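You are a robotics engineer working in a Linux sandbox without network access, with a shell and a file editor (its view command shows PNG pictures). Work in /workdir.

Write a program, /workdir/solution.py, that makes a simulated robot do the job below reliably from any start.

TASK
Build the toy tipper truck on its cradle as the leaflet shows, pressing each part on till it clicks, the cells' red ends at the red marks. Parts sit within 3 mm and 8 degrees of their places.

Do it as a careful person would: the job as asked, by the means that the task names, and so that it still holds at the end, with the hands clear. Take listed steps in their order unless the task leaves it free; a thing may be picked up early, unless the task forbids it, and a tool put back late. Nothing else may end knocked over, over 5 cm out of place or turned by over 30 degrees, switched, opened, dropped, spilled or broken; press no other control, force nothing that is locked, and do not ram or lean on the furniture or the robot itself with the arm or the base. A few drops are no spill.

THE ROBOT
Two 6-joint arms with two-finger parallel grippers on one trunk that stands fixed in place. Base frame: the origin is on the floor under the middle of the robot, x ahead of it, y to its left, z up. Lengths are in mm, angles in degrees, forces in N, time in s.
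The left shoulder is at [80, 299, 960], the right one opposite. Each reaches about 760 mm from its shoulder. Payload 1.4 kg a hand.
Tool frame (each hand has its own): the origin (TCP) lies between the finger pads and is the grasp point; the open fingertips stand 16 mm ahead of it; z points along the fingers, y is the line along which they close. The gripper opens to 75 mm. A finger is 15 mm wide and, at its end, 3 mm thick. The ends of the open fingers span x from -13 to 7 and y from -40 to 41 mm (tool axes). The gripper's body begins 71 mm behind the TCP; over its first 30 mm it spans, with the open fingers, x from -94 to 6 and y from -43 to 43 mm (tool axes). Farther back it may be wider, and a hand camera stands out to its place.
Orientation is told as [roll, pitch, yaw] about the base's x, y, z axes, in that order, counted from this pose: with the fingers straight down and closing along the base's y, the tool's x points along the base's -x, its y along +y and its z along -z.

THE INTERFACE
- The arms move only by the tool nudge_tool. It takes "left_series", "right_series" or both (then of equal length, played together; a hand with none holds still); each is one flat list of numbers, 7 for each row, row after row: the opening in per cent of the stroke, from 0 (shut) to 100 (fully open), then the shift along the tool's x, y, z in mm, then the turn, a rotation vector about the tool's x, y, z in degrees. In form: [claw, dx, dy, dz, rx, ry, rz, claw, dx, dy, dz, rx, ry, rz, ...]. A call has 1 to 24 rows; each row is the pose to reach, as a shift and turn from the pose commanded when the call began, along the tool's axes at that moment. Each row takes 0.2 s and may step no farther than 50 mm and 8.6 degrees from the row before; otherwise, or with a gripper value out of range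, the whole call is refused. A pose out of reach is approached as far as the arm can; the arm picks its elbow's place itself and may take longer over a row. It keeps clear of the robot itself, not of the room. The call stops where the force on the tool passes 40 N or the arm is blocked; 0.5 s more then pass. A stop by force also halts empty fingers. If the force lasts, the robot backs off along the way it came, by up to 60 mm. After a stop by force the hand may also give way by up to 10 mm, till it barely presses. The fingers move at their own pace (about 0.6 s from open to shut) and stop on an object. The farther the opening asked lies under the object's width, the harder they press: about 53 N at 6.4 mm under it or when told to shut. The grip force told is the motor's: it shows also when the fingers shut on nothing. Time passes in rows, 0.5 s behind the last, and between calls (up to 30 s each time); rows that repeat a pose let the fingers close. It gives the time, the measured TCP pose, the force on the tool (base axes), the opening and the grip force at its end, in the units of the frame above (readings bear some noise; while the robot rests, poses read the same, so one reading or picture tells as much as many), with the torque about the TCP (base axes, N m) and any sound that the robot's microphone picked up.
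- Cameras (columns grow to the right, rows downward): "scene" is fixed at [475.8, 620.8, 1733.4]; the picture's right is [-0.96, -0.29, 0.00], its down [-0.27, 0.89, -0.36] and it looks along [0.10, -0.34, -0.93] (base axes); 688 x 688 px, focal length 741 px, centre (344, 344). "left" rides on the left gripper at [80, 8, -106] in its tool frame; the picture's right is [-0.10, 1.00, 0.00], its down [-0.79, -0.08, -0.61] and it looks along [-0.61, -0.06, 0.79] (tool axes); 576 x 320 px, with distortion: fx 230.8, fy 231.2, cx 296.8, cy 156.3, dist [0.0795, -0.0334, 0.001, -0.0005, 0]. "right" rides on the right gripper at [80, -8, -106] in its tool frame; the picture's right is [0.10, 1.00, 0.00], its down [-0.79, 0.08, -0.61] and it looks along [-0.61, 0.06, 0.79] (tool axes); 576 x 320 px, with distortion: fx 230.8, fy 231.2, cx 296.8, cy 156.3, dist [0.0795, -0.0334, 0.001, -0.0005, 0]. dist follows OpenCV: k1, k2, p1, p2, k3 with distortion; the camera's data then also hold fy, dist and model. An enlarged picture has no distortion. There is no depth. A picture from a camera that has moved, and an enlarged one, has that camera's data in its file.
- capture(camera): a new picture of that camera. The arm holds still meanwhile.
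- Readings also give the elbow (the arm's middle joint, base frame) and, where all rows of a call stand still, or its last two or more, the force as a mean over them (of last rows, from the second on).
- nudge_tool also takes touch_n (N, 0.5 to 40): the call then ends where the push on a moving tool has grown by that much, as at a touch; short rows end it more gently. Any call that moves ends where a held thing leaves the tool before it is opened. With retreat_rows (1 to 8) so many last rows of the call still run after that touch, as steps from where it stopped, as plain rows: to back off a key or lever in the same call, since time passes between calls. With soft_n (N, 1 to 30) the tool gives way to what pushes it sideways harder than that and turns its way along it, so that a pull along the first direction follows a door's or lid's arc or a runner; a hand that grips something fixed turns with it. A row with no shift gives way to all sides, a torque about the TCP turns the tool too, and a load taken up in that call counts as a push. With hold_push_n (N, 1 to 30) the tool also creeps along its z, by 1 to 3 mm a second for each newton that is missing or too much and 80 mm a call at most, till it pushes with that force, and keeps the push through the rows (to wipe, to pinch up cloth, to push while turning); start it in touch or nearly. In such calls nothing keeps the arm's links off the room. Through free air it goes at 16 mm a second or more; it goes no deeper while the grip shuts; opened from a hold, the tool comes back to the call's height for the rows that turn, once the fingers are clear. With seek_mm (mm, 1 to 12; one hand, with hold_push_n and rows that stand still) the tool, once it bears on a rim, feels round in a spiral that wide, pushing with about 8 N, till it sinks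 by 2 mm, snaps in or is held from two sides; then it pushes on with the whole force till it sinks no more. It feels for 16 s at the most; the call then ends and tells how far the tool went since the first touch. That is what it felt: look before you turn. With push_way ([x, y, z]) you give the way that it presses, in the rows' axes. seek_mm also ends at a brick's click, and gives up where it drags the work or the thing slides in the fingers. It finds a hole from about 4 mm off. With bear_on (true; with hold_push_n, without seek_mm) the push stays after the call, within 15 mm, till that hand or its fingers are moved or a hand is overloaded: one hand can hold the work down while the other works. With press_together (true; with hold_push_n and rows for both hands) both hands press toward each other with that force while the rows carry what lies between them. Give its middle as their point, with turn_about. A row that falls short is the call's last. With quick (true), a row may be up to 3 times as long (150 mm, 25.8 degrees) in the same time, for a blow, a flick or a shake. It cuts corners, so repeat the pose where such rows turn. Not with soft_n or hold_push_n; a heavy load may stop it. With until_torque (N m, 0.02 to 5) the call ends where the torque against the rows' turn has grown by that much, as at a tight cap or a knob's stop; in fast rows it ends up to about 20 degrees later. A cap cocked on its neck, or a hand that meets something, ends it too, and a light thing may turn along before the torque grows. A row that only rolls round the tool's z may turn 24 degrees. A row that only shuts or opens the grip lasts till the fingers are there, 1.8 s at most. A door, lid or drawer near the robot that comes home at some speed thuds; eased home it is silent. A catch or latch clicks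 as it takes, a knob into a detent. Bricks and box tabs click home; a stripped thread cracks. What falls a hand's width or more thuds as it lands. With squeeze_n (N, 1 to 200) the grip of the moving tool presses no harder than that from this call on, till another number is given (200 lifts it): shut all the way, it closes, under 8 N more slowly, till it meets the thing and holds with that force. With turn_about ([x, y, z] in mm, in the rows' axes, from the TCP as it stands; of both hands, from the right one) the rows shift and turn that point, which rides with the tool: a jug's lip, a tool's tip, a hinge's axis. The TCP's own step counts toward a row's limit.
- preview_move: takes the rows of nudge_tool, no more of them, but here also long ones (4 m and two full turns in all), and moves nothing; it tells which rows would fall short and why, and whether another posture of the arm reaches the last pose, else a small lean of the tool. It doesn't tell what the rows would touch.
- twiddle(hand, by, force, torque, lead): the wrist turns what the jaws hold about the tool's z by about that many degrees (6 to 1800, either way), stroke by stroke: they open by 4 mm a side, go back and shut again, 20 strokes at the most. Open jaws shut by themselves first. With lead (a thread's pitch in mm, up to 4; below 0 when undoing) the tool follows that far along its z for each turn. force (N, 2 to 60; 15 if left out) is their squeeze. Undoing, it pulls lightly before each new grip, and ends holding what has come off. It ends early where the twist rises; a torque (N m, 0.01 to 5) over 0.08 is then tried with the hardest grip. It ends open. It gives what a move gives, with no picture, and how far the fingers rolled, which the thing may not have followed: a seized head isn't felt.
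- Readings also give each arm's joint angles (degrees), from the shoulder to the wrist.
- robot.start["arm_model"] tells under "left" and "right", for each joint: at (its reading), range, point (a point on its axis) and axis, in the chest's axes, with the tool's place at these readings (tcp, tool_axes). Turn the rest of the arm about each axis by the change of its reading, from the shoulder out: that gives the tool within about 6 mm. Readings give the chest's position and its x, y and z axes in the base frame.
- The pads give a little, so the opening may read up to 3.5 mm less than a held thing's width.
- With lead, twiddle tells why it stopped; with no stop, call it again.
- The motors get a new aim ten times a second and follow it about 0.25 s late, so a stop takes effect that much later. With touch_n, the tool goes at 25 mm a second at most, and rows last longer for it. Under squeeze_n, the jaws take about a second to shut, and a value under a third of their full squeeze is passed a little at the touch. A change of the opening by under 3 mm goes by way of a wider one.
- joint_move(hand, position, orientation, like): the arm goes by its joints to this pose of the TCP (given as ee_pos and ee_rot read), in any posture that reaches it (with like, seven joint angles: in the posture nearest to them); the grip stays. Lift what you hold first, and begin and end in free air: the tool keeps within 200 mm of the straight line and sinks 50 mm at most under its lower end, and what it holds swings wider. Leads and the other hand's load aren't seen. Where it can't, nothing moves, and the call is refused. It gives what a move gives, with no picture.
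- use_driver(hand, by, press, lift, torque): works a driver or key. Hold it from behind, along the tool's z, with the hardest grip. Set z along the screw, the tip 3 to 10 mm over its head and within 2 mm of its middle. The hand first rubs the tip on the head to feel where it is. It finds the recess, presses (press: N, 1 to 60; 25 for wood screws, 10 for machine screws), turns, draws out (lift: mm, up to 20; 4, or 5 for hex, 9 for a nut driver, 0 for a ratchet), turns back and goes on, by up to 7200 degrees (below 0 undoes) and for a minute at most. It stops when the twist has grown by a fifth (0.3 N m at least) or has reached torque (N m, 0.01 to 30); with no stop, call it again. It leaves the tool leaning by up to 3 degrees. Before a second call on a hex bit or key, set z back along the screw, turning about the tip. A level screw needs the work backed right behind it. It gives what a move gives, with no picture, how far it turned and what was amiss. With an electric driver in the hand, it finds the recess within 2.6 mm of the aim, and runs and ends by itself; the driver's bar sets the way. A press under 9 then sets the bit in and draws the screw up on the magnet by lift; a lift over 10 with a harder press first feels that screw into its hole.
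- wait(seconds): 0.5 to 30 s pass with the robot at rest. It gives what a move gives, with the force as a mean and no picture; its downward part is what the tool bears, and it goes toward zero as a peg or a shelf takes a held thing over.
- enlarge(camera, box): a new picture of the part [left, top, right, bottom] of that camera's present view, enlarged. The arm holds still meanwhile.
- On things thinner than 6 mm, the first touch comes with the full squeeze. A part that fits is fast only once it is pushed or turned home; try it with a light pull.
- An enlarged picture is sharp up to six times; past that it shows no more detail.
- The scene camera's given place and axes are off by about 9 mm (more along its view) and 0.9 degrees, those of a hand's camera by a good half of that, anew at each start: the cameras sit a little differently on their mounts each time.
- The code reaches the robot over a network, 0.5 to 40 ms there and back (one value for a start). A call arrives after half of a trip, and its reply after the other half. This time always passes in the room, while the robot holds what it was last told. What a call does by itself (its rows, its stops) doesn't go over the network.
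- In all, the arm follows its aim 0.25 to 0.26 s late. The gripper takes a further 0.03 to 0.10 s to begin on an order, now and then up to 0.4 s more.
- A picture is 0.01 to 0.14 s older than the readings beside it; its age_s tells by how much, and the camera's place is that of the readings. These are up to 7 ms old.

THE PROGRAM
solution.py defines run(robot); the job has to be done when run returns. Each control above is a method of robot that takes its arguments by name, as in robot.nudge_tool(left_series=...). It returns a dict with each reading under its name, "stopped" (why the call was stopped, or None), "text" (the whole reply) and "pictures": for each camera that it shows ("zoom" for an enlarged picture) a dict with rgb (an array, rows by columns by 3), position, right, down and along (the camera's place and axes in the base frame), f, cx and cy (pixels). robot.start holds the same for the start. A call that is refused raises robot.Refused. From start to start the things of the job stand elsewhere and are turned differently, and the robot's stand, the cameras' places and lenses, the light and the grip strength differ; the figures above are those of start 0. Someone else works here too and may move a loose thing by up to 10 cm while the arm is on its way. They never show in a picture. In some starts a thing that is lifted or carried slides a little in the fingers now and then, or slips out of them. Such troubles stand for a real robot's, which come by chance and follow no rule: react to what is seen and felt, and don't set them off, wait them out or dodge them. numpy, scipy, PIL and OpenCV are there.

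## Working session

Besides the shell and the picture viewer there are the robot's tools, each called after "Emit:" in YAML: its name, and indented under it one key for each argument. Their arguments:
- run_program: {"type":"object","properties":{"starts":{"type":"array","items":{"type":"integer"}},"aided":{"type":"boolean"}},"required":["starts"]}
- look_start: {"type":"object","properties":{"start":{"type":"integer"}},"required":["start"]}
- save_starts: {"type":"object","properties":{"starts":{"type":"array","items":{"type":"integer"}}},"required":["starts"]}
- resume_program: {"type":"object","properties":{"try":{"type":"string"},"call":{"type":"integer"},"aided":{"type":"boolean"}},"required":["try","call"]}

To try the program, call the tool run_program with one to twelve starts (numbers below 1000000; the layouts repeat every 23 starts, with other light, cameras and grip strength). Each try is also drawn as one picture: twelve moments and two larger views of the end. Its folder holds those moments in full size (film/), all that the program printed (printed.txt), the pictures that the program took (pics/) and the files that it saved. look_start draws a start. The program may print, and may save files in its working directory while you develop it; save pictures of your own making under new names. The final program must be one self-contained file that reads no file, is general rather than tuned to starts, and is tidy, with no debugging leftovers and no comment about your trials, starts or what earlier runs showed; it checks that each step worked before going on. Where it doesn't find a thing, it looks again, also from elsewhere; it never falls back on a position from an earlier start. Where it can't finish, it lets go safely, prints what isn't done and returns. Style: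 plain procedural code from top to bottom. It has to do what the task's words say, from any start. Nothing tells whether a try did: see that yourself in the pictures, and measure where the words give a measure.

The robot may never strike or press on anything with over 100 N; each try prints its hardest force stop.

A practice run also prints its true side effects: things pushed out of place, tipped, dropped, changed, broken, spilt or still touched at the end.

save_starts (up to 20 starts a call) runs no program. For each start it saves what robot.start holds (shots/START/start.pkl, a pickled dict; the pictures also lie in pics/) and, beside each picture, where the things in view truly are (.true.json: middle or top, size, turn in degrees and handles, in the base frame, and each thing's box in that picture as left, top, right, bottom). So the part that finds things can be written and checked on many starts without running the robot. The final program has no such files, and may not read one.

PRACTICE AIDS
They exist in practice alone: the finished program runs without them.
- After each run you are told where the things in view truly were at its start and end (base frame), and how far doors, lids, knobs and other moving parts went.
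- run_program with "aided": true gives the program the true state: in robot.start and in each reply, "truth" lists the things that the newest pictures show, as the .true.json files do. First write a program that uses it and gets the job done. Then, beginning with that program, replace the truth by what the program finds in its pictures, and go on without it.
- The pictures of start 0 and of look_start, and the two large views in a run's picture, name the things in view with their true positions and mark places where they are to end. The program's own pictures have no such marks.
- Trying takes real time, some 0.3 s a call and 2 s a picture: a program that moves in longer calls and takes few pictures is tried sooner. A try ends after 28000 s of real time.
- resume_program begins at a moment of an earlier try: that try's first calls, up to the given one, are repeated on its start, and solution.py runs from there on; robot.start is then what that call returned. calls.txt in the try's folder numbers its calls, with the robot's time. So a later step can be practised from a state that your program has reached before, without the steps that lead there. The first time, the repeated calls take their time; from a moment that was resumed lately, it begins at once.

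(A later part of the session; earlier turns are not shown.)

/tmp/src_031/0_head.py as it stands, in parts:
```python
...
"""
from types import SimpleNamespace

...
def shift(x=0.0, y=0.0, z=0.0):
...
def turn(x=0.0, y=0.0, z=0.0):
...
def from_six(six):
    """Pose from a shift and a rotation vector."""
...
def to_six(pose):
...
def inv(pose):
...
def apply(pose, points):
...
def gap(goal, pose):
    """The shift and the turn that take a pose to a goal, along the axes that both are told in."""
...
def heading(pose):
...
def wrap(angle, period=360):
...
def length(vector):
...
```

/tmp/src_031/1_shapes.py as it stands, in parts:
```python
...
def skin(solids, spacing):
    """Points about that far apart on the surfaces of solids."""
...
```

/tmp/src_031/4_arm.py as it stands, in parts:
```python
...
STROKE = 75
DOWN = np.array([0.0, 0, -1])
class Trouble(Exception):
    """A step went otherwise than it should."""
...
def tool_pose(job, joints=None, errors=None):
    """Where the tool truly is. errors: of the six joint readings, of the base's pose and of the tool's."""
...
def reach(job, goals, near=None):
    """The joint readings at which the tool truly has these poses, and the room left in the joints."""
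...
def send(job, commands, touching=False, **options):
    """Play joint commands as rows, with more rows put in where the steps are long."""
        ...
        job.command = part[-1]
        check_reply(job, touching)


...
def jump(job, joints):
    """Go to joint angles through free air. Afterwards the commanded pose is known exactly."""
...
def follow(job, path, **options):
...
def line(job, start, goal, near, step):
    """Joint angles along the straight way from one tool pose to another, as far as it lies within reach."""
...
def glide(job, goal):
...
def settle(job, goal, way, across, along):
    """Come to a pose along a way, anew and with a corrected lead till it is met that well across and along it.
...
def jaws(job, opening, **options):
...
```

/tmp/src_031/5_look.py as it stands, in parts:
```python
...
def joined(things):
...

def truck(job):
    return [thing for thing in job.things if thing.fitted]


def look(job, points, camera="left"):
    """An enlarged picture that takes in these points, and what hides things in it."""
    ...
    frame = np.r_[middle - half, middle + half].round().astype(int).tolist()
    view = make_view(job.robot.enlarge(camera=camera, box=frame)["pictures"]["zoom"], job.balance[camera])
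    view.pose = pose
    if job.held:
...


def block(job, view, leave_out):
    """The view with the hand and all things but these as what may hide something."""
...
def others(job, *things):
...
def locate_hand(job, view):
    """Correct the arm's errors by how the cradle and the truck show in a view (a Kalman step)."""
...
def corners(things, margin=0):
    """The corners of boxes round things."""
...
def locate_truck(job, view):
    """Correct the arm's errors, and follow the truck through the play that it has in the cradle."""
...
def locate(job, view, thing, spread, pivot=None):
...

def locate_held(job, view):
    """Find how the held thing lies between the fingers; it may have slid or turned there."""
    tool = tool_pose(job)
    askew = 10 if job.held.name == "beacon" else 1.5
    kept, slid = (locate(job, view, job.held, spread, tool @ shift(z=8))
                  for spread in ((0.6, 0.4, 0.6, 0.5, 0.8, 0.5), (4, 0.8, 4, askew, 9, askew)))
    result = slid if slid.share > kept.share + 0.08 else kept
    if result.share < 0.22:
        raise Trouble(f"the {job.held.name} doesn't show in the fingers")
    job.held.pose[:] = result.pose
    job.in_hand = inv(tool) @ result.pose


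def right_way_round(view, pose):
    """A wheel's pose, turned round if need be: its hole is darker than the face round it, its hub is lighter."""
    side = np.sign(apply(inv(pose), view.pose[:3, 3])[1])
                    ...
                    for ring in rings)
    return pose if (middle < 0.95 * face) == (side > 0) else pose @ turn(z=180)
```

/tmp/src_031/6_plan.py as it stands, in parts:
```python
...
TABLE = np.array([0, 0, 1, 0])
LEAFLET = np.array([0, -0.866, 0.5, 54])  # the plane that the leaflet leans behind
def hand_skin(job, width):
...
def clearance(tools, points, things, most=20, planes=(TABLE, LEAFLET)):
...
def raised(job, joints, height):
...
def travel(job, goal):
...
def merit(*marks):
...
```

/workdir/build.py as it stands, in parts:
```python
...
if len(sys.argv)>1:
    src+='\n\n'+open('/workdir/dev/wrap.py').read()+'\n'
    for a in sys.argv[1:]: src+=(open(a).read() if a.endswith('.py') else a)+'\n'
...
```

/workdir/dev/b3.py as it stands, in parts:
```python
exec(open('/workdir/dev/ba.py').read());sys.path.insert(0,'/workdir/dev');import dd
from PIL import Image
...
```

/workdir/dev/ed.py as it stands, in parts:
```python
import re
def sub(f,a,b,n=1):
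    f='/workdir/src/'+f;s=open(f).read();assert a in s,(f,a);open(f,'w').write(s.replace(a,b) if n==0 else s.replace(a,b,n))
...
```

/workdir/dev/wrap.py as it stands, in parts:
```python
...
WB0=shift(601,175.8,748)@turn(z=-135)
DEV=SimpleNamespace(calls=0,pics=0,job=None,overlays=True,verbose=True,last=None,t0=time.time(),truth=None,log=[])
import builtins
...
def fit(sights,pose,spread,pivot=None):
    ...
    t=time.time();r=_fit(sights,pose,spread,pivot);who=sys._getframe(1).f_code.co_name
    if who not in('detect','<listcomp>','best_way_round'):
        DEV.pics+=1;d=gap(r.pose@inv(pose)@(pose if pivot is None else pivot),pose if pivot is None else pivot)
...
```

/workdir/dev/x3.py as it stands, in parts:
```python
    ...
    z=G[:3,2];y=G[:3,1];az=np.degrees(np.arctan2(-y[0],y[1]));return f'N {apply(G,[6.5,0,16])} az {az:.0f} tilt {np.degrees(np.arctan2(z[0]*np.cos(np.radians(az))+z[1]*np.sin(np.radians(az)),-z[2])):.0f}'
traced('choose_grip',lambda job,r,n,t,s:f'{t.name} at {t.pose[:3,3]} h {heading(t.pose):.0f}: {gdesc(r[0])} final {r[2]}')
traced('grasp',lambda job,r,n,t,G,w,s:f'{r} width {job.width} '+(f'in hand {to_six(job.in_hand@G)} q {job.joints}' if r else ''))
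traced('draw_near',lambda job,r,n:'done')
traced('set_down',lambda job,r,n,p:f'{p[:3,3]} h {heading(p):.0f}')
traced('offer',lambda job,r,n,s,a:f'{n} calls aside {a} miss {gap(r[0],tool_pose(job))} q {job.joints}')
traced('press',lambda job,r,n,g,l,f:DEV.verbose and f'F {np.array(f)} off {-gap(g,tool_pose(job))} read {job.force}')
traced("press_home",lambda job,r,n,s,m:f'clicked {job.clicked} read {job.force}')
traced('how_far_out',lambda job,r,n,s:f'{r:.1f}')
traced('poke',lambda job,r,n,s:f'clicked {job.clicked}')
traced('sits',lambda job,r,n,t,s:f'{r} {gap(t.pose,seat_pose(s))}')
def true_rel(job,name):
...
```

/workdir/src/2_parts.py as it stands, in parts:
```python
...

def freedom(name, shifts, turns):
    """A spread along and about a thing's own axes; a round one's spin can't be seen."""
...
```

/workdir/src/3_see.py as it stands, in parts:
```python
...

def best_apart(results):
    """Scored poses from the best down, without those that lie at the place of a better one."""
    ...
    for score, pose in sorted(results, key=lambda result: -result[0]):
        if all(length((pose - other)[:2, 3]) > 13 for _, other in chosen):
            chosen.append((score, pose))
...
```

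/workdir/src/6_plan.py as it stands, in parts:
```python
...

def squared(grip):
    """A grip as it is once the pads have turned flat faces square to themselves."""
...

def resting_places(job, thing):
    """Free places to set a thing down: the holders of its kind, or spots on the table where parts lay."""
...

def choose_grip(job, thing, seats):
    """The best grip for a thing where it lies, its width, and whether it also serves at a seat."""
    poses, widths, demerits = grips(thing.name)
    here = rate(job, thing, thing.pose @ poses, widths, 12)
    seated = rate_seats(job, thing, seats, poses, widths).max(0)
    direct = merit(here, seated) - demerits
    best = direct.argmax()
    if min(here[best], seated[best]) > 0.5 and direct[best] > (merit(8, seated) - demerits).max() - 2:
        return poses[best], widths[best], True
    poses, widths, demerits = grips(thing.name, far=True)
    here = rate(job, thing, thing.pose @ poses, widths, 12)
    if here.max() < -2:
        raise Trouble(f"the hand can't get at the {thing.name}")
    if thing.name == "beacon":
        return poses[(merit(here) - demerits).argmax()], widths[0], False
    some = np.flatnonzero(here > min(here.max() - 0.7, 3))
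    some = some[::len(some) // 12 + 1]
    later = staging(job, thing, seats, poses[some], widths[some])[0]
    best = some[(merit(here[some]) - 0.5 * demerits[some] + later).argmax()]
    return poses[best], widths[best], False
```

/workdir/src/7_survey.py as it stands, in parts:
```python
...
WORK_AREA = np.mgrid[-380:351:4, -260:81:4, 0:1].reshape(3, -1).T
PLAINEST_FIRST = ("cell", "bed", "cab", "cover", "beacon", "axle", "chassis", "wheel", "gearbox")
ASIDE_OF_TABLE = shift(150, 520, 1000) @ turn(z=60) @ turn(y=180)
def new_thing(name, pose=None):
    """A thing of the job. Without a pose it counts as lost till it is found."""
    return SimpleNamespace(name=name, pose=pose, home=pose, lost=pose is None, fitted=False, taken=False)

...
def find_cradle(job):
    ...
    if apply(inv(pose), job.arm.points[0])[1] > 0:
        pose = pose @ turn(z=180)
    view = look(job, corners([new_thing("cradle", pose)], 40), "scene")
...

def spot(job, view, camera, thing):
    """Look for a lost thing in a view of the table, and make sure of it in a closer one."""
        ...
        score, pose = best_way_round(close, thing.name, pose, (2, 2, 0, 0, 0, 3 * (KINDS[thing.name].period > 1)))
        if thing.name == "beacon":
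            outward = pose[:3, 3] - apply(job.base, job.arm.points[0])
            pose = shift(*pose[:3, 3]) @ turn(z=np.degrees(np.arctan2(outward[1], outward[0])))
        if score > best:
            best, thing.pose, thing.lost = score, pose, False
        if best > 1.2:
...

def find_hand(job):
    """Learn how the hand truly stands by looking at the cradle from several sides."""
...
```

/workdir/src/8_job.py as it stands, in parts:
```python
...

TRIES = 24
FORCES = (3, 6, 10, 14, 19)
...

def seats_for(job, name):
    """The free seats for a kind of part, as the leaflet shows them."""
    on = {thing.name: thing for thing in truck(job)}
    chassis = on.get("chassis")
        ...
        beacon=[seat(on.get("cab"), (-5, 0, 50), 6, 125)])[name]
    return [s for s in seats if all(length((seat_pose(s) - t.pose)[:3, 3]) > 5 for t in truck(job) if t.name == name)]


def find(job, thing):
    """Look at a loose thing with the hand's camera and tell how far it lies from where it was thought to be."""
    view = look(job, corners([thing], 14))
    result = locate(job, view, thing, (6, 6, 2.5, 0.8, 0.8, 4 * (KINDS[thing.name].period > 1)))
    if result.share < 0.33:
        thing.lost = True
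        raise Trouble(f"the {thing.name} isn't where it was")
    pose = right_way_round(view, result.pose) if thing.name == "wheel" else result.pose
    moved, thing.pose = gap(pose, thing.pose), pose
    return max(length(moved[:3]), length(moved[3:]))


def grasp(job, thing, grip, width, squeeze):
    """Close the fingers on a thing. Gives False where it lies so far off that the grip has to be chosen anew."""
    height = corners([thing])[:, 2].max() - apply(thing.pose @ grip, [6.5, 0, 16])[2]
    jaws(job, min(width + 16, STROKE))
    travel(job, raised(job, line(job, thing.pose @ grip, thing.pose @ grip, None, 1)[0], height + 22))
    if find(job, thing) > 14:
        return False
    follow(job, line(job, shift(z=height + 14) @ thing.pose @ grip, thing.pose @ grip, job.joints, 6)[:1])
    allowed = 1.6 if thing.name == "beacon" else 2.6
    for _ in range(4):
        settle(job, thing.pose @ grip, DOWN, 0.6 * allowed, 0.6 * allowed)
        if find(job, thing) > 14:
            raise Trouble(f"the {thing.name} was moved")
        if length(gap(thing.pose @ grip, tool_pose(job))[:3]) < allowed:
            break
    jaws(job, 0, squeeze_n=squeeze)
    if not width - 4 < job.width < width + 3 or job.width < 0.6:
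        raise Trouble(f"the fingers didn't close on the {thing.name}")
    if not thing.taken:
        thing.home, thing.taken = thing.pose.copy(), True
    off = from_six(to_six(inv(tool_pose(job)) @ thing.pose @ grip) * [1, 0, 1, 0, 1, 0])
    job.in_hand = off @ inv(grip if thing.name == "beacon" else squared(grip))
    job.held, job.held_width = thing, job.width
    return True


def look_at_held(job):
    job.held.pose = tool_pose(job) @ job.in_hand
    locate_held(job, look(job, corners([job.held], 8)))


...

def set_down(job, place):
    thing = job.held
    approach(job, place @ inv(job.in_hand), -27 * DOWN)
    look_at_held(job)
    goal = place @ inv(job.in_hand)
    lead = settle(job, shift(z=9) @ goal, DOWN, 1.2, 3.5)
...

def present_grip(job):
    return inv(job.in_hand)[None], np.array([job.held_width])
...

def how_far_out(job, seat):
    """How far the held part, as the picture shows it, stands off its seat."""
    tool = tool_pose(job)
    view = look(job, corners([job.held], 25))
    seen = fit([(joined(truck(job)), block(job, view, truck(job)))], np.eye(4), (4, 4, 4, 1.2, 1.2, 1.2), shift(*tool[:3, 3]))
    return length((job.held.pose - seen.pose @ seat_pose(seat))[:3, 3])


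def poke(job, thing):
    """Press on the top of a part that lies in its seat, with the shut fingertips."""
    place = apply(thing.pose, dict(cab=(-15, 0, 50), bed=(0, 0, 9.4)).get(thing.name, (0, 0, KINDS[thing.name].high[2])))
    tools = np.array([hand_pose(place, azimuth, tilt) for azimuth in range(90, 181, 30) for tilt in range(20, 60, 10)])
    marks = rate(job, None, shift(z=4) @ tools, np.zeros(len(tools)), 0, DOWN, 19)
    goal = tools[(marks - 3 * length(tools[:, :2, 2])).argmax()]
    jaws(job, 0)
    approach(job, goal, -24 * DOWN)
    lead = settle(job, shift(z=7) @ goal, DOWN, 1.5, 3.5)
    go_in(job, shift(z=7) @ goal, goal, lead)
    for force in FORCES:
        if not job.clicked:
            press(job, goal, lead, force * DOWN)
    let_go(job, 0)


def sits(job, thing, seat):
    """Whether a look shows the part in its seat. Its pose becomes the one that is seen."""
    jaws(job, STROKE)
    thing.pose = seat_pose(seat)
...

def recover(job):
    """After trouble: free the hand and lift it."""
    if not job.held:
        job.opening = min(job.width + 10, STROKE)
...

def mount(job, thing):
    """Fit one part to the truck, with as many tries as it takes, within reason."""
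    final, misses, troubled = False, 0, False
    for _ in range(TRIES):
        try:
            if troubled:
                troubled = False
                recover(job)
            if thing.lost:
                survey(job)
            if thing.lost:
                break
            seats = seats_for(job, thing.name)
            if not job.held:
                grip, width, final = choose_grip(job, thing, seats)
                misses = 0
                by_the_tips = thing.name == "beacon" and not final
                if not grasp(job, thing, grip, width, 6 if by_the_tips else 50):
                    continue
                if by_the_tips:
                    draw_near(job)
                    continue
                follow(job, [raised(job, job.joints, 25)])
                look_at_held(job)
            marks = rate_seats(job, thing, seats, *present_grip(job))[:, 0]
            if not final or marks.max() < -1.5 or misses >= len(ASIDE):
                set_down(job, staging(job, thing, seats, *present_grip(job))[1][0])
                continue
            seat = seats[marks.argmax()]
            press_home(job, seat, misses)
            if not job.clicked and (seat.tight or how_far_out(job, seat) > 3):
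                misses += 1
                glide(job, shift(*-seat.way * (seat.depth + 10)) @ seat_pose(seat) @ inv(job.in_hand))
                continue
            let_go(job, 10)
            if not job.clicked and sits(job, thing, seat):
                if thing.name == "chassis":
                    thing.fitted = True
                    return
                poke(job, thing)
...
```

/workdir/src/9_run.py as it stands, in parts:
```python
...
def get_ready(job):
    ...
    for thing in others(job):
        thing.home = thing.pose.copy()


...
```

```bash
cd /workdir && cat > /tmp/e2.py <<'EOF'
import sys;sys.path.insert(0,'/workdir/dev')
from ed import *
# ---- arm
fn('4_arm.py','check_reply','''
def listen(job, reply):
    """Keep track of whether the part in work has clicked home, and of whether it came off again."""
    for sound in re.findall(r"\\b(snap|pop)\\b", reply["text"]):
        job.clicked = sound == "snap"


def check_reply(job, touching=False):
    """A lost part is trouble, and so is a stop, unless the hand was meant to touch something."""
    listen(job, job.reply)
    if job.reply["stopped"]:
        job.command = job.joints
    if job.held and ("left the tool" in str(job.reply["stopped"]) or job.width < job.held_width / 3):
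        thing, job.held = job.held, None
        thing.pose, thing.lost = tool_pose(job) @ job.in_hand, True
        raise Trouble(f"the {thing.name} left the fingers")
    if job.reply["stopped"] and not touching:
        raise Trouble(job.reply["stopped"])
''')
sub('0_head.py','from types','import re\nfrom types')
# ---- look
sub('5_look.py','''    view = make_view(job.robot.enlarge(camera=camera, box=frame)["pictures"]["zoom"], job.balance[camera])
''','''    reply = job.robot.enlarge(camera=camera, box=frame)
    listen(job, reply)
    view = make_view(reply["pictures"]["zoom"], job.balance[camera])
''')
sub('5_look.py','''def truck(job):''','''def middle_of(thing):
    return apply(thing.pose, KINDS[thing.name].middle)


def truck(job):''')
fn('5_look.py','locate_held','''
def locate_held(job, view):
    """Find how the held thing lies between the fingers; it may have slid or turned there."""
    pads = tool_pose(job) @ shift(z=8)
    askew = 10 if job.held.name == "beacon" else 1.5
    kept, slid = (locate(job, view, job.held, spread, pads)
                  for spread in ((0.6, 0.4, 0.6, 0.5, 0.8, 0.5), (4, 0.8, 4, askew, 9, askew)))
    result = slid if slid.share > kept.share + 0.08 else kept
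    if result.share < 0.22:
        result = locate(job, view, job.held, (8, 1, 8, askew, 20, askew), pads)
    if result.share < 0.22:
        raise Trouble(f"the {job.held.name} doesn't show in the fingers")
    job.held.pose[:] = result.pose
    job.in_hand = inv(tool_pose(job)) @ result.pose
''')
sub('5_look.py','pose @ turn(z=180)','pose @ turn(z=180) if pose[2, 2] > 0.7 else pose @ turn(x=180)')
sub('5_look.py','''    return pose if (middle < 0.95 * face) == (side > 0) else pose @ turn(z=180) if pose[2, 2] > 0.7 else pose @ turn(x=180)''','''    return pose if (middle < 0.95 * face) == (side > 0) else pose @ turn(z=180)''')
# ---- plan
sub('6_plan.py','''def squared(grip):''','''def grips_all_round(name, pose):
    """Ways to hold a thing that lies anyhow, told as by grips: from all sides that have the fingers point down."""
    spins = range(-60, 91, 30) if name in AXES and abs(pose[2, AXES[name]]) > 0.95 else [0]
    found = []
    for axis, width, place in HANDLES[name]:
        for spin, sense, depth in product(spins, (0, 180), (5, 1) if name in AXES else (5, 1, -3.5)):
            handle = spun(name, spin) @ shift(*place) @ turn(z=sense + 90 * (axis == 0))
            ways = (handle @ turn(y=angle) @ shift(z=depth - 16) for angle in range(0, 360, 3))
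            found += [(way, width, (5 - depth) / 6 + abs(spin) / 200) for way in ways
                      if -0.68 < -(pose @ way)[2, 0] < 0.82 and (pose @ way)[2, 2] < -0.56]
    return [np.array(column) for column in zip(*found)]


def squared(grip):''')
sub('0_head.py','from types','from itertools import product\nfrom types')
sub('2_parts.py','''def freedom(''','''def spun(name, angle):
    """A turn about a round thing's own axis."""
    return from_six(angle * np.eye(6)[3 + AXES.get(name, 0)])


def freedom(''')
fn('6_plan.py','resting_places','''
def table_room(job, tools, widths):
    """How far the hand keeps from the table at tool poses."""
    return clearance(tools, hand_skin(job, min(widths.max() + 12, STROKE)), [], 8, [TABLE])


def resting_places(job, thing, lie):
    """Free places to set a thing down in a lie, and their demerits: spots on the table where parts lay,
    and the holders of its kind."""
    spots = [middle_of(new_thing(other.name, other.home))[:2] for other in job.things
             if other.name in PARTS and other.home is not None and not KINDS[other.name].rest]
    spots.sort(key=lambda spot: length(spot - apply(job.base, job.arm.points[0])[:2]))
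    places = [shift(*spot) @ turn(z=angle) @ lying(thing.name, lie) for spot in spots[:4] for angle in range(0, 360, 12)]
    held = KINDS[thing.name].rest and lie == UPRIGHT
    holders = [other.home @ turn(z=angle) for other in job.things if held and other.name == thing.name and other.holder
               for angle in (0, 180)]
    demerits = np.r_[np.full(len(places), 2.0 * bool(held)), np.zeros(len(holders))]
    places = np.array(places + holders)
    obstacles = [other for other in others(job, thing) if other.name != "holder"]
    free = clearance(places, KINDS[thing.name].skin, obstacles, 12, [LEAFLET])
    return places[free >= free.max() - 3], demerits[free >= free.max() - 3]


def onward(job, thing, seats, lie):
    """The grips that take a thing on from a lie, as grips tells them, and marks for them where they lead:
    at a seat, or on the table in a better lie."""
    if lie == UPRIGHT:
        poses, widths, demerits = grips(thing.name)
        return poses, widths, demerits, rate_seats(job, thing, seats, poses, widths).max(0)
    poses, widths, demerits = grips_all_round(thing.name, lying(thing.name, lie))
    marks = np.max([table_room(job, lying(thing.name, better) @ poses, widths)
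                    for better in better_lies(thing.name, lie)], 0)
    return poses, widths, demerits, np.minimum(marks, table_room(job, lying(thing.name, lie) @ poses, widths))
''')
fn('6_plan.py','staging','''
def staging(job, thing, seats, lie, poses, widths):
    """For each of these grips, the merit and the pose of the best place to set the thing down in a lie,
    from where it can be taken on."""
    next_poses, next_widths, demerits, marks = onward(job, thing, seats, lie)
    places, drawbacks = resting_places(job, thing, lie)
    again = np.max([merit(rate(job, thing, places @ next_poses[k], next_widths[[k] * len(places)], 12), marks[k])
                    - demerits[k] for k in np.argsort(demerits - merit(marks))[:4]], 0) - drawbacks
    places, again = (values[np.argsort(-again)[:480 // len(poses)]] for values in (places, again))
    merits = np.array([again + merit(rate(job, thing, places @ pose, np.full(len(places), width), 12))
                       for pose, width in zip(poses, widths)])
    return merits.max(1), places[merits.argmax(1)]
''')
fn('6_plan.py','choose_grip','''
def choose_grip(job, thing, seats):
    """The best grip for a thing where it lies, and its width. Unless it serves at a seat, also the lie
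    in which it is to set the thing down first."""
    lie, options = lie_of(thing), []
    if lie == UPRIGHT:
        poses, widths, demerits, seated = onward(job, thing, seats, lie)
        here = rate(job, thing, thing.pose @ poses, widths, 12)
        direct = merit(here, seated) - demerits
        best = direct.argmax()
        if min(here[best], seated[best]) > 0.5 and direct[best] > (merit(8, seated) - demerits).max() - 2:
            return poses[best], widths[best], None
        poses, widths, demerits = grips(thing.name, far=True)
        here = rate(job, thing, thing.pose @ poses, widths, 12)
        if thing.name == "beacon" and here.max() > -2 and thing.pose[2, 3] < 4:
            return poses[(merit(here) - demerits).argmax()], widths[0], lie
    if lie != UPRIGHT or (here.max() < 0.5 and thing.taken):
        poses, widths, demerits = grips_all_round(thing.name, thing.pose)
        here = rate(job, None, thing.pose @ poses, widths, 12)
    for aim in better_lies(thing.name, lie) + [lie]:
        marks = np.minimum(here, table_room(job, lying(thing.name, aim) @ poses, widths))
        if marks.max() > (-2 if aim == lie else 1):
            some = np.flatnonzero(marks > min(marks.max() - 0.7, 3))
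            some = some[np.argsort(demerits[some], kind="stable")][:48]
            some = some[::len(some) // 12 + 1]
            later = staging(job, thing, seats, aim, poses[some], widths[some])[0]
            best = some[(merit(here[some]) - 0.5 * demerits[some] + later).argmax()]
            if aim == lie or later.max() > 1.5:
                return poses[best], widths[best], aim
    raise Trouble(f"the hand can't get at the {thing.name}")
''')
sub('6_plan.py','lie, options = lie_of(thing), []','lie = lie_of(thing)')
# ---- survey
sub('7_survey.py','lost=pose is None, fitted=False, taken=False)','lost=pose is None, fitted=False, taken=False,\n                           holder=False)')
sub('7_survey.py','''        if thing.name == "beacon":
            outward = pose[:3, 3] - apply(job.base, job.arm.points[0])
            pose = shift(*pose[:3, 3]) @ turn(z=np.degrees(np.arctan2(outward[1], outward[0])))
        if score > best:
            best, thing.pose, thing.lost = score, pose, False''','''        if score > best:
            best, thing.pose, thing.lost = score, facing_out(job, thing.name, pose), False''')
sub('7_survey.py','''def spot(job''','''def bearing(job, place):
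    """The direction from the shoulder to a place."""
    x, y, _ = place - apply(job.base, job.arm.points[0])
    return np.degrees(np.arctan2(y, x))


def facing_out(job, name, pose):
    """A pose, spun to suit the arm if it is that of a round thing whose axis stands upright."""
    if name not in AXES or abs(pose[2, AXES[name]]) < 0.95:
        return pose
    x, y, _ = pose[:3, HANDLES[name][0][0]]
    return pose @ spun(name, (bearing(job, pose[:3, 3]) + 90 - np.degrees(np.arctan2(y, x))) * pose[2, AXES[name]].round())


def spot(job''')
sub('7_survey.py','''def find_hand(job):''','''def fallen_poses(job, view, name, area):
    """Turns that a fallen thing may have, each with the places of an area where it would rest on what is there."""
    sort, tops = fallen(name), np.zeros((700, 700))
    for other in others(job):
        points = apply(other.pose, skin(KINDS[other.name].form.solids, 1.5))
        np.maximum.at(tops, tuple((points[:, :2].T / 2 + 350).astype(int).clip(0, 699)), points[:, 2])

    def under(points):
        return tops[tuple(np.moveaxis(points[..., :2] / 2 + 350, -1, 0).astype(int).clip(0, 699))]

    floor = area + under(area)[:, None] * [0, 0, 1]
    area = area[np.any([shows(view, sort.spots[0][0], floor + [0, 0, height]) for height in (7, 16, 28)], 0)]
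    lies = dict(cell=[(0, -25), (0, -12), (0, 0), (0, 12), (0, 25)], wheel=[(x, 0) for x in range(0, 91, 15)],
                beacon=[(0, y) for y in range(0, 181, 30)]).get(name, [UPRIGHT] + LIES.get(name, []))
    points = np.random.default_rng(0).permutation(sort.skin)[:200]
    for lie in lies:
        upright_axis = name in AXES and abs(turn(*lie)[2, AXES[name]]) > 0.99
        for angle in range(0, 1 if upright_axis else 360, 12):
            turned = turn(z=angle) @ turn(*lie) @ shift(*-sort.middle)
            body = apply(turned, points)
            heights = (under(area[:, None] + 0.85 * body) - body[:, 2]).max(1)
            yield turned, area + heights[:, None] * [0, 0, 1]


def fit_fallen(view, name, pose):
    """The score and the pose of a fit that lets a thing lean."""
    result = fit([(KINDS[name].form, view)], pose, freedom(name, 3, 7), pose @ shift(*KINDS[name].middle))
    return result.share + 0.4 * colour_share(view, fallen(name), result.pose), result.pose


def spot_fallen(job, view, thing, area, seats, count):
    poses = detect(view, fallen(thing.name), fallen_poses(job, view, thing.name, area), count)
    poses += [shift(*-2 * seat.way) @ seat_pose(seat) for seat in seats]
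    return best_apart([fit_fallen(view, thing.name, pose) for pose in poses], 0)


def look_down_at(job, place, side):
    """Take the hand over a place, turned to one side, so that its camera has a free view of it."""
    tools = np.array([shift(*place) @ turn(z=bearing(job, place) + side * share) @ turn(y=180 - tilt) @ shift(-12, 0, -back)
                      for tilt in range(-10, 51, 10) for share in (1, 0.5, 0) for back in (95, 130)])
    marks = rate(job, None, tools, np.full(len(tools), STROKE), 0)
    travel(job, reach(job, tools[(marks.clip(max=3) - 0.01 * np.arange(len(tools))).argmax()])[0])


def seek_near(job, thing, place, radius, seats):
    """Look for a fallen thing round a place with the hand's camera, from several sides if need be."""
    area = np.mgrid[-radius:radius + 1:3, -radius:radius + 1:3, 0:1].reshape(3, -1).T + place * [1, 1, 0]
    seats = [seat for seat in seats if length(seat_pose(seat)[:2, 3] - place[:2]) < radius]
    best = 0.62
    for side in (0, 80, -80):
        look_down_at(job, place, side)
        view = look(job, np.vstack([area, area + [0, 0, place[2] + 20]]))
        locate_hand(job, view)
        results = spot_fallen(job, block(job, view, []), thing, area, seats, 8)
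        for score, pose in results[:3]:
            close = look(job, corners([new_thing(thing.name, pose)], 12))
            score, pose = fit_fallen(close, thing.name, pose)
            if score > best:
                pose = right_way_round(close, pose) if thing.name == "wheel" else pose
                best, thing.pose = score, facing_out(job, thing.name, pose)
        if best > 0.85 or (side and best == 0.62):
            break
    thing.lost = best == 0.62


def seek(job, thing, seats):
    """Find a thing that fell or was moved: where it was last, then where the scene camera hints at it,
    and then in the places that are hidden from that camera."""
    jaws(job, STROKE)
    if thing.taken:
        seek_near(job, thing, (middle_of(thing) * [1, 1, 0.7]), 66, seats)
    if thing.lost and not thing.taken:
        survey(job)
    if thing.lost:
        step_aside(job)
        view = look(job, WIDE_AREA, "scene")
        hints = best_apart(spot_fallen(job, view, thing, WIDE_AREA, [], 10), 30)[:3]
        places = [(middle_of(new_thing(thing.name, pose)), 24) for _, pose in hints]
        for place, radius in places + [(np.array([x, y, 20.0]), 66) for x in (-120, 0, 120) for y in (70, -60)]:
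            if thing.lost:
                seek_near(job, thing, place, radius, seats)


def find_hand(job):''')
sub('7_survey.py','PLAINEST_FIRST =','WIDE_AREA = np.mgrid[-400:421:4, -290:141:4, 0:1].reshape(3, -1).T\nPLAINEST_FIRST =')
sub('3_see.py','def best_apart(results):','def best_apart(results, least=13):')
sub('3_see.py','[:2, 3]) > 13 for','[:2, 3]) >= least for')
EOF
python3 /tmp/e2.py
```

```text
(no output)
```

```bash
cd /workdir && cat > /tmp/e3.py <<'EOF'
import sys;sys.path.insert(0,'/workdir/dev')
from ed import *
sub('8_job.py','TRIES = 24','TRIES = 48')
sub('8_job.py','''def seats_for(job, name):
    """The free seats for a kind of part, as the leaflet shows them."""
    on = {thing.name: thing for thing in truck(job)}''','''def seats_for(job, thing):
    """The free seats for a part, as the leaflet shows them. A wheel keeps to the side that it stood ready for."""
    name, on = thing.name, {part.name: part for part in truck(job)}''')
sub('8_job.py','''    return [s for s in seats if all(length((seat_pose(s) - t.pose)[:3, 3]) > 5 for t in truck(job) if t.name == name)]
''','''    seats = [s for s in seats if all(length((seat_pose(s) - t.pose)[:3, 3]) > 5 for t in truck(job) if t.name == name)]
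    return [s for s in seats if name == "wheel" and thing.taken and s.way @ thing.home[:3, 1] > 0] or seats


def seat_under(thing, seats):
    """The seat that a part lies in, but for the last push."""
    for seat in seats:
        off = gap(seat_pose(seat), thing.pose)
        if thing.name in AXES:
            axis = AXES[thing.name]
            off[3:] = np.degrees(seat_pose(seat)[:3, axis] - thing.pose[:3, axis])
        along, angle = (2, 2.5) if thing.name == "chassis" else (max(seat.tight, 4.5), 9)
        if length(np.cross(off[:3], seat.way)) < 2.5 and abs(off[:3] @ seat.way) < along and length(off[3:]) < angle:
            return seat
    return None
''')
fn('8_job.py','find','''
def find(job, thing):
    """The pose at which the hand's camera sees a loose thing. In the robot's plans the thing keeps its height,
    which is known better than the hand's."""
    view = look(job, corners([thing], 14))
    lean = min(0.8 + 0.5 * np.degrees(length(turn(*lie_of(thing))[2, :3] - thing.pose[2, :3])), 4)
    yaw = 4 * (not on_end(thing.name, thing.pose))
    result = locate(job, view, thing, (6, 6, 2.5, lean, lean, yaw), shift(*middle_of(thing)))
    if result.share < 0.33:
        thing.lost = True
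        raise Trouble(f"the {thing.name} isn't where it was")
    seen = right_way_round(view, result.pose) if thing.name == "wheel" else result.pose
    thing.pose = shift(z=middle_of(thing)[2] - apply(seen, KINDS[thing.name].middle)[2]) @ seen
    return seen
''')
fn('8_job.py','grasp','''
def grasp(job, thing, grip, width, squeeze):
    """Close the fingers on a thing. Gives False where it lies so far off that the grip has to be chosen anew."""
    planned = thing.pose @ grip
    height = corners([thing])[:, 2].max() - apply(planned, [6.5, 0, 16])[2]
    jaws(job, min(width + 16, STROKE))
    travel(job, raised(job, line(job, planned, planned, None, 1)[0], height + 22))
    goal = find(job, thing) @ grip
    if abs(gap(goal, planned)).max() > 12:
        return False
    follow(job, line(job, shift(z=height + 14) @ goal, goal, job.joints, 6)[:1])
    allowed = 1.6 if thing.name == "beacon" else 2.6
    for _ in range(4):
        settle(job, goal, DOWN, 0.6 * allowed, 0.6 * allowed)
        planned, goal = goal, find(job, thing) @ grip
        if abs(gap(goal, planned)).max() > 12:
            raise Trouble(f"the {thing.name} was moved")
        if length(gap(goal, tool_pose(job))[:3]) < allowed:
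            break
    jaws(job, 0, squeeze_n=squeeze)
    if not width - 4 < job.width < width + 3 or job.width < 0.6:
        raise Trouble(f"the fingers didn't close on the {thing.name}")
    if not thing.taken:
        thing.holder = thing.holder and length((thing.pose - thing.home)[:3, 3]) < 12
        thing.home, thing.taken = thing.pose.copy(), True
    off = from_six(to_six(inv(tool_pose(job)) @ goal) * [1, 0, 1, 0, 1, 0])
    job.in_hand = off @ inv(grip if thing.name in AXES else squared(grip))
    job.held, job.held_width = thing, job.width
    return True
''')
sub('8_job.py','''def set_down(job, place):
    thing = job.held
    approach(job, place @ inv(job.in_hand), -27 * DOWN)
    look_at_held(job)
''','''def set_down(job, seats, lie):
    """Put the held thing down in a lie, at a free place from which it can be taken on."""
    thing = job.held
    place = staging(job, thing, seats, lie, *present_grip(job))[1][0]
    approach(job, place @ inv(job.in_hand), -27 * DOWN)
    with suppress(Trouble):
        look_at_held(job)
''')
sub('0_head.py','from itertools','from contextlib import suppress\nfrom itertools')
sub('8_job.py','''def present_grip(job):''','''def take(job, thing, seats):
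    """Pick a loose thing up. Gives the lie to set it down in, where it can't go to a seat in this grip."""
    grip, width, lie = choose_grip(job, thing, seats)
    by_the_tips = lie and out_of_reach(job, thing)
    on_its_rod = thing.name == "wheel" and seat_under(thing, seats)
    if grasp(job, thing, grip, width, 6 if by_the_tips else 15 if lie and thing.name == "beacon" else 50):
        if by_the_tips:
            draw_near(job)
        elif not on_its_rod:
            follow(job, [raised(job, job.joints, 25)])
            with suppress(Trouble):
                look_at_held(job)
    return None if on_its_rod else lie


def present_grip(job):''')
fn('8_job.py','press_home','''
def insert(job, seat, misses):
    """Put the held part in its seat. After misses it aims a little aside, mostly along the line of sight,
    where the eye judges worst. Gives the tool pose at which the part is home, and the lead of the commands."""
    sight = (seat_pose(seat) @ inv(job.in_hand) @ job.eye - seat_pose(seat))[:3, 3]
    across = np.cross(sight, seat.way) / length(np.cross(sight, seat.way))
    aside = ASIDE[misses] @ np.array([np.cross(seat.way, across), across])
    start, lead = offer(job, seat, aside)
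    goals = [shift(*aside) @ seat_pose(seat, offset) @ inv(job.in_hand) for offset, _ in seat.entry]
    go_in(job, start, shift(*-seat.tight * seat.way) @ goals[0], lead)
    for goal, (_, force) in zip(goals, seat.entry):
        if any(force):
            press(job, goal, lead, force)
    return goals[-1], lead


def press_home(job, seat, goal, lead):
    """Press the held part on, harder and harder, till it clicks or proves to bear on something else.
    The hand is kept from creeping up, which would lift the truck."""
    lower = 0
    for force in FORCES:
        miss = gap(goal, tool_pose(job))[:3]
        left = miss @ seat.way
        if job.clicked or force > seat.most or (force > 6 and left > (2.5 if seat.tight else seat.depth + 1)):
            break
        lower += 0.7 * min(miss[2], 0) * bool(seat.tight)
        press(job, shift(*[0, 0, lower] - seat.way * max(left - 1.5, 0)) @ goal, lead, force * (seat.way + 0.1 * DOWN))
''')
fn('8_job.py','how_far_out','''
def how_far_out(job, seat):
    """How far the held part, as the picture shows it, stands off its seat."""
    view, hand = look(job, corners([job.held], 25)), shift(*tool_pose(job)[:3, 3])
    locate_held(job, view)
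    seen = fit([(joined(truck(job)), block(job, view, truck(job)))], np.eye(4), (4, 4, 4, 1.2, 1.2, 1.2), hand)
    return length((job.held.pose - seen.pose @ seat_pose(seat))[:3, 3])


def withdraw(job, seat):
    glide(job, shift(*-seat.way * (seat.depth + 10)) @ seat_pose(seat) @ inv(job.in_hand))


def put_in(job, seat, misses):
    """Try once to seat the held part. It stays in the hand if it has missed."""
    thing = job.held
    if seat.tight and seat_under(thing, [seat]):
        press_home(job, seat, shift(*seat.depth * seat.way) @ tool_pose(job), np.zeros(6))
    else:
        press_home(job, seat, *insert(job, seat, misses))
    if not job.clicked and how_far_out(job, seat) > (6 if seat.tight else 3):
        return withdraw(job, seat)
    thing.pose = seat_pose(seat)
    let_go(job, 10)
    if not job.clicked:
        review(job, thing)
''')
sub('8_job.py','''            press(job, goal, lead, force * DOWN)
    let_go(job, 0)
''','''            press(job, goal, lead, force * DOWN)
    let_go(job, 0)
    if not job.clicked:
        review(job, thing)
''')
fn('8_job.py','sits','''
def review(job, thing):
    """See how a part lies that was let go on the truck."""
    jaws(job, STROKE)
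    locate_truck(job, look(job, corners(truck(job) + [thing])))
    result = locate(job, look(job, corners([thing], 15)), thing, freedom(thing.name, 3, 3))
    thing.pose, thing.lost = result.pose, result.share < 0.25
''')
fn('8_job.py','recover','''
def recover(job, seats):
    """After trouble: free the hand and lift it, and trust less in what is known of it."""
    job.doubt[:6, :6] += 0.2 ** 2 * np.eye(6)
    if job.clicked or not job.held:
        job.held, job.opening = None, min(job.width + 10, STROKE)
        send(job, [job.joints])
    for seat in seats:
        if job.held and length((seat_pose(seat) - tool_pose(job) @ job.in_hand)[:3, 3]) < seat.depth + 2:
            withdraw(job, seat)
    follow(job, [raised(job, job.joints, height) for height in (15, 30, 45)])
    jump(job, job.joints)
''')
fn('8_job.py','mount','''
def mount(job, thing):
    """Fit one part to the truck: step by step as it lies, with as many tries as it takes, within reason."""
    job.clicked, lie, misses, troubles, troubled, poked = False, None, 0, 0, False, False
    for _ in range(TRIES):
        seats = seats_for(job, thing)
        try:
            if troubled or (job.clicked and job.held):
                troubled = False
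                recover(job, seats)
            elif job.clicked:
                seat = min(seats, key=lambda seat: length((seat_pose(seat) - thing.pose)[:3, 3]))
                thing.pose, thing.lost, thing.fitted = seat_pose(seat), False, True
            elif thing.lost:
                seek(job, thing, seats)
                if thing.lost:
                    break
            elif job.held:
                marks = rate_seats(job, thing, seats, *present_grip(job))[:, 0]
                if lie or marks.max() < -1.5 or misses >= len(ASIDE) or troubles > 2:
                    set_down(job, seats, lie or UPRIGHT)
                else:
                    put_in(job, seat_under(thing, seats) or seats[marks.argmax()], misses)
                    misses += 1
            elif seat_under(thing, seats) and thing.name == "chassis":
                thing.fitted = True
            elif seat_under(thing, seats) and thing.name != "wheel" and not poked:
                poked = True
                poke(job, thing)
            else:
                misses, troubles, poked = 0, 0, False
                lie = take(job, thing, seats)
        except (Trouble, job.robot.Refused) as trouble:
            print(f"{thing.name}: {trouble}")
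            troubles, troubled = troubles + 1, True
        if thing.fitted:
            return
    raise Trouble(f"the {thing.name} can't be {'found' if thing.lost else 'fitted'}")
''')
sub('2_parts.py','''def spun(''','''def on_end(name, pose):
    """Whether it is a round thing whose axis stands upright."""
    return name in AXES and abs(pose[2, AXES[name]]) > 0.97


def spun(''')
sub('6_plan.py','name in AXES and abs(pose[2, AXES[name]]) > 0.95','on_end(name, pose)')
sub('7_survey.py','name not in AXES or abs(pose[2, AXES[name]]) < 0.95','not on_end(name, pose)')
sub('7_survey.py','''        upright_axis = name in AXES and abs(turn(*lie)[2, AXES[name]]) > 0.99
''','')
sub('7_survey.py','1 if upright_axis else','1 if on_end(name, turn(*lie)) else')
sub('6_plan.py','''thing.name == "beacon" and here.max() > -2 and thing.pose[2, 3] < 4''','''out_of_reach(job, thing) and here.max() > -2''')
sub('6_plan.py','''def choose_grip(''','''def out_of_reach(job, thing):
    """Whether it is the beacon, standing so far off that only the fingertips get to it."""
    far = length((thing.pose[:3, 3] - apply(job.base, job.arm.points[0]))[:2]) > 640
    return far and thing.name == "beacon" and lie_of(thing) == UPRIGHT


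def choose_grip(''')
sub('7_survey.py','''def fit_fallen(''','''def levelled(thing):
    """A thing's pose, made to rest flat on the table if it nearly does."""
    flat = lying(thing.name, lie_of(thing))
    flat = shift(*middle_of(thing)[:2]) @ turn(z=heading(thing.pose @ inv(flat))) @ flat
    off = gap(thing.pose, flat)
    return flat if off[2] < 4.5 and length(off[3:]) < 9 else thing.pose


def fit_fallen(''')
sub('7_survey.py','''                best, thing.pose = score, facing_out(job, thing.name, pose)
''','''                best, thing.pose = score, facing_out(job, thing.name, pose)
                thing.pose = levelled(thing)
''')
sub('9_run.py','''        thing.home = thing.pose.copy()
''','''        thing.home, thing.holder = thing.pose.copy(), KINDS[thing.name].rest > 0
''')
sub('9_run.py','''        recover(job)
        set_down(job, staging(job, job.held, seats_for(job, job.held.name), *present_grip(job))[1][0])
''','''        seats = seats_for(job, job.held)
        recover(job, seats)
        if job.held:
            set_down(job, seats, lie_of(job.held))
''')
EOF
python3 /tmp/e3.py && python3 - <<'EOF'
s=open('/workdir/dev/x3.py').read()
s=s.replace("""traced('choose_grip',lambda job,r,n,t,s:f'{t.name} at {t.pose[:3,3]} h {heading(t.pose):.0f}: {gdesc(r[0])} final {r[2]}')""",
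"""traced('choose_grip',lambda job,r,n,t,s:f'{t.name} at {middle_of(t)} h {heading(t.pose):.0f} up {t.pose[2,:3]}: '+(gdesc(r[0]) if lie_of(t)==UPRIGHT else 'W '+gdesc(t.pose@r[0]))+f' lie {r[2]}')""")
s=s.replace("traced('set_down',lambda job,r,n,p:f'{p[:3,3]} h {heading(p):.0f}')","traced('set_down',lambda job,r,n,s,l:f'{l} tool {gdesc(tool_pose(job))}')")
s=s.replace("""traced("press_home",lambda job,r,n,s,m:""","""traced("press_home",lambda job,r,n,s,g,l:""")
s=s.replace("traced('sits',lambda job,r,n,t,s:f'{r} {gap(t.pose,seat_pose(s))}')","""traced('review',lambda job,r,n,t:f'lost {t.lost} off {min((gap(t.pose,seat_pose(s)) for s in seats_for(job,t)),key=length)}')
traced('go_in',lambda job,r,n,s,g,l:f'off {-gap(g,tool_pose(job))[:3]}')
traced('seek_near',lambda job,r,n,t,p,rad,s:f'round {p} r {rad} lost {t.lost} at {middle_of(t)} up {t.pose[2,:3]} h {heading(t.pose):.0f}')""")
s+='''
def whats_true(job,name):
    if not job.robot.start.get('truth'): return []
    DEV.calls+=1;T=[t for t in job.robot.r.capture(camera='scene').get('truth',[])+(DEV.truth or []) if t['name'].endswith(name)]
    return sorted({(tuple(apply(inv(WB0),t['centre']).round().tolist()),round(wrap(t['yaw']+135)),t['tilt']) for t in T})
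_seek=seek
def seek(job,t,seats):
    _seek(job,t,seats);print('  TRUE',[w for w in whats_true(job,t.name) if all(length(middle_of(o)-w[0])>9 for o in others(job,t) if o.name==t.name)])
    checkpoint(job,f'seek{DEV.calls}')
_sf=spot_fallen
def spot_fallen(job,view,thing,area,seats,count):
    t=time.time();r=job.robot;job.robot=None;view.maps={}
    pickle.dump((job,view,thing,area,seats,count,DEV.truth),open(f'sf{DEV.calls:04d}.pkl','wb'));job.robot=r
    DEV.quiet=True;R=_sf(job,view,thing,area,seats,count);DEV.quiet=False
    print(f' spot_fallen[{DEV.calls}]',*[f'{s:.2f} {apply(p,KINDS[thing.name].middle).round()} up {p[2,:3]} |' for s,p in R[:2]],f'{time.time()-t:.0f}s');return R
'''
open('/workdir/dev/x3.py','w').write(s)
s=open('/workdir/dev/wrap.py').read()
s=s.replace("if who not in('detect','<listcomp>','best_way_round'):","if who not in('detect_upright','<listcomp>','best_way_round') and not DEV.quiet:").replace("truth=None,log=[]","truth=None,log=[],quiet=False")
open('/workdir/dev/wrap.py','w').write(s)
EOF
python3 build.py dev/x3.py dev/r.py; sed -n 1,12p src/0_head.py; grep -n "sits\|press_home" dev/x3.py
```

```text
"""Builds the toy tipper truck on its cradle with the left arm.

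Lengths are in mm and angles in degrees. Places are told in the cradle's frame: the origin lies on the
table under the cradle's middle, x points to the truck's front, y to the leaflet and z up.
"""
import re
from contextlib import suppress
from itertools import product
from types import SimpleNamespace

import cv2
import numpy as np
16:traced("press_home",lambda job,r,n,s,g,l:f'clicked {job.clicked} read {job.force}')
```

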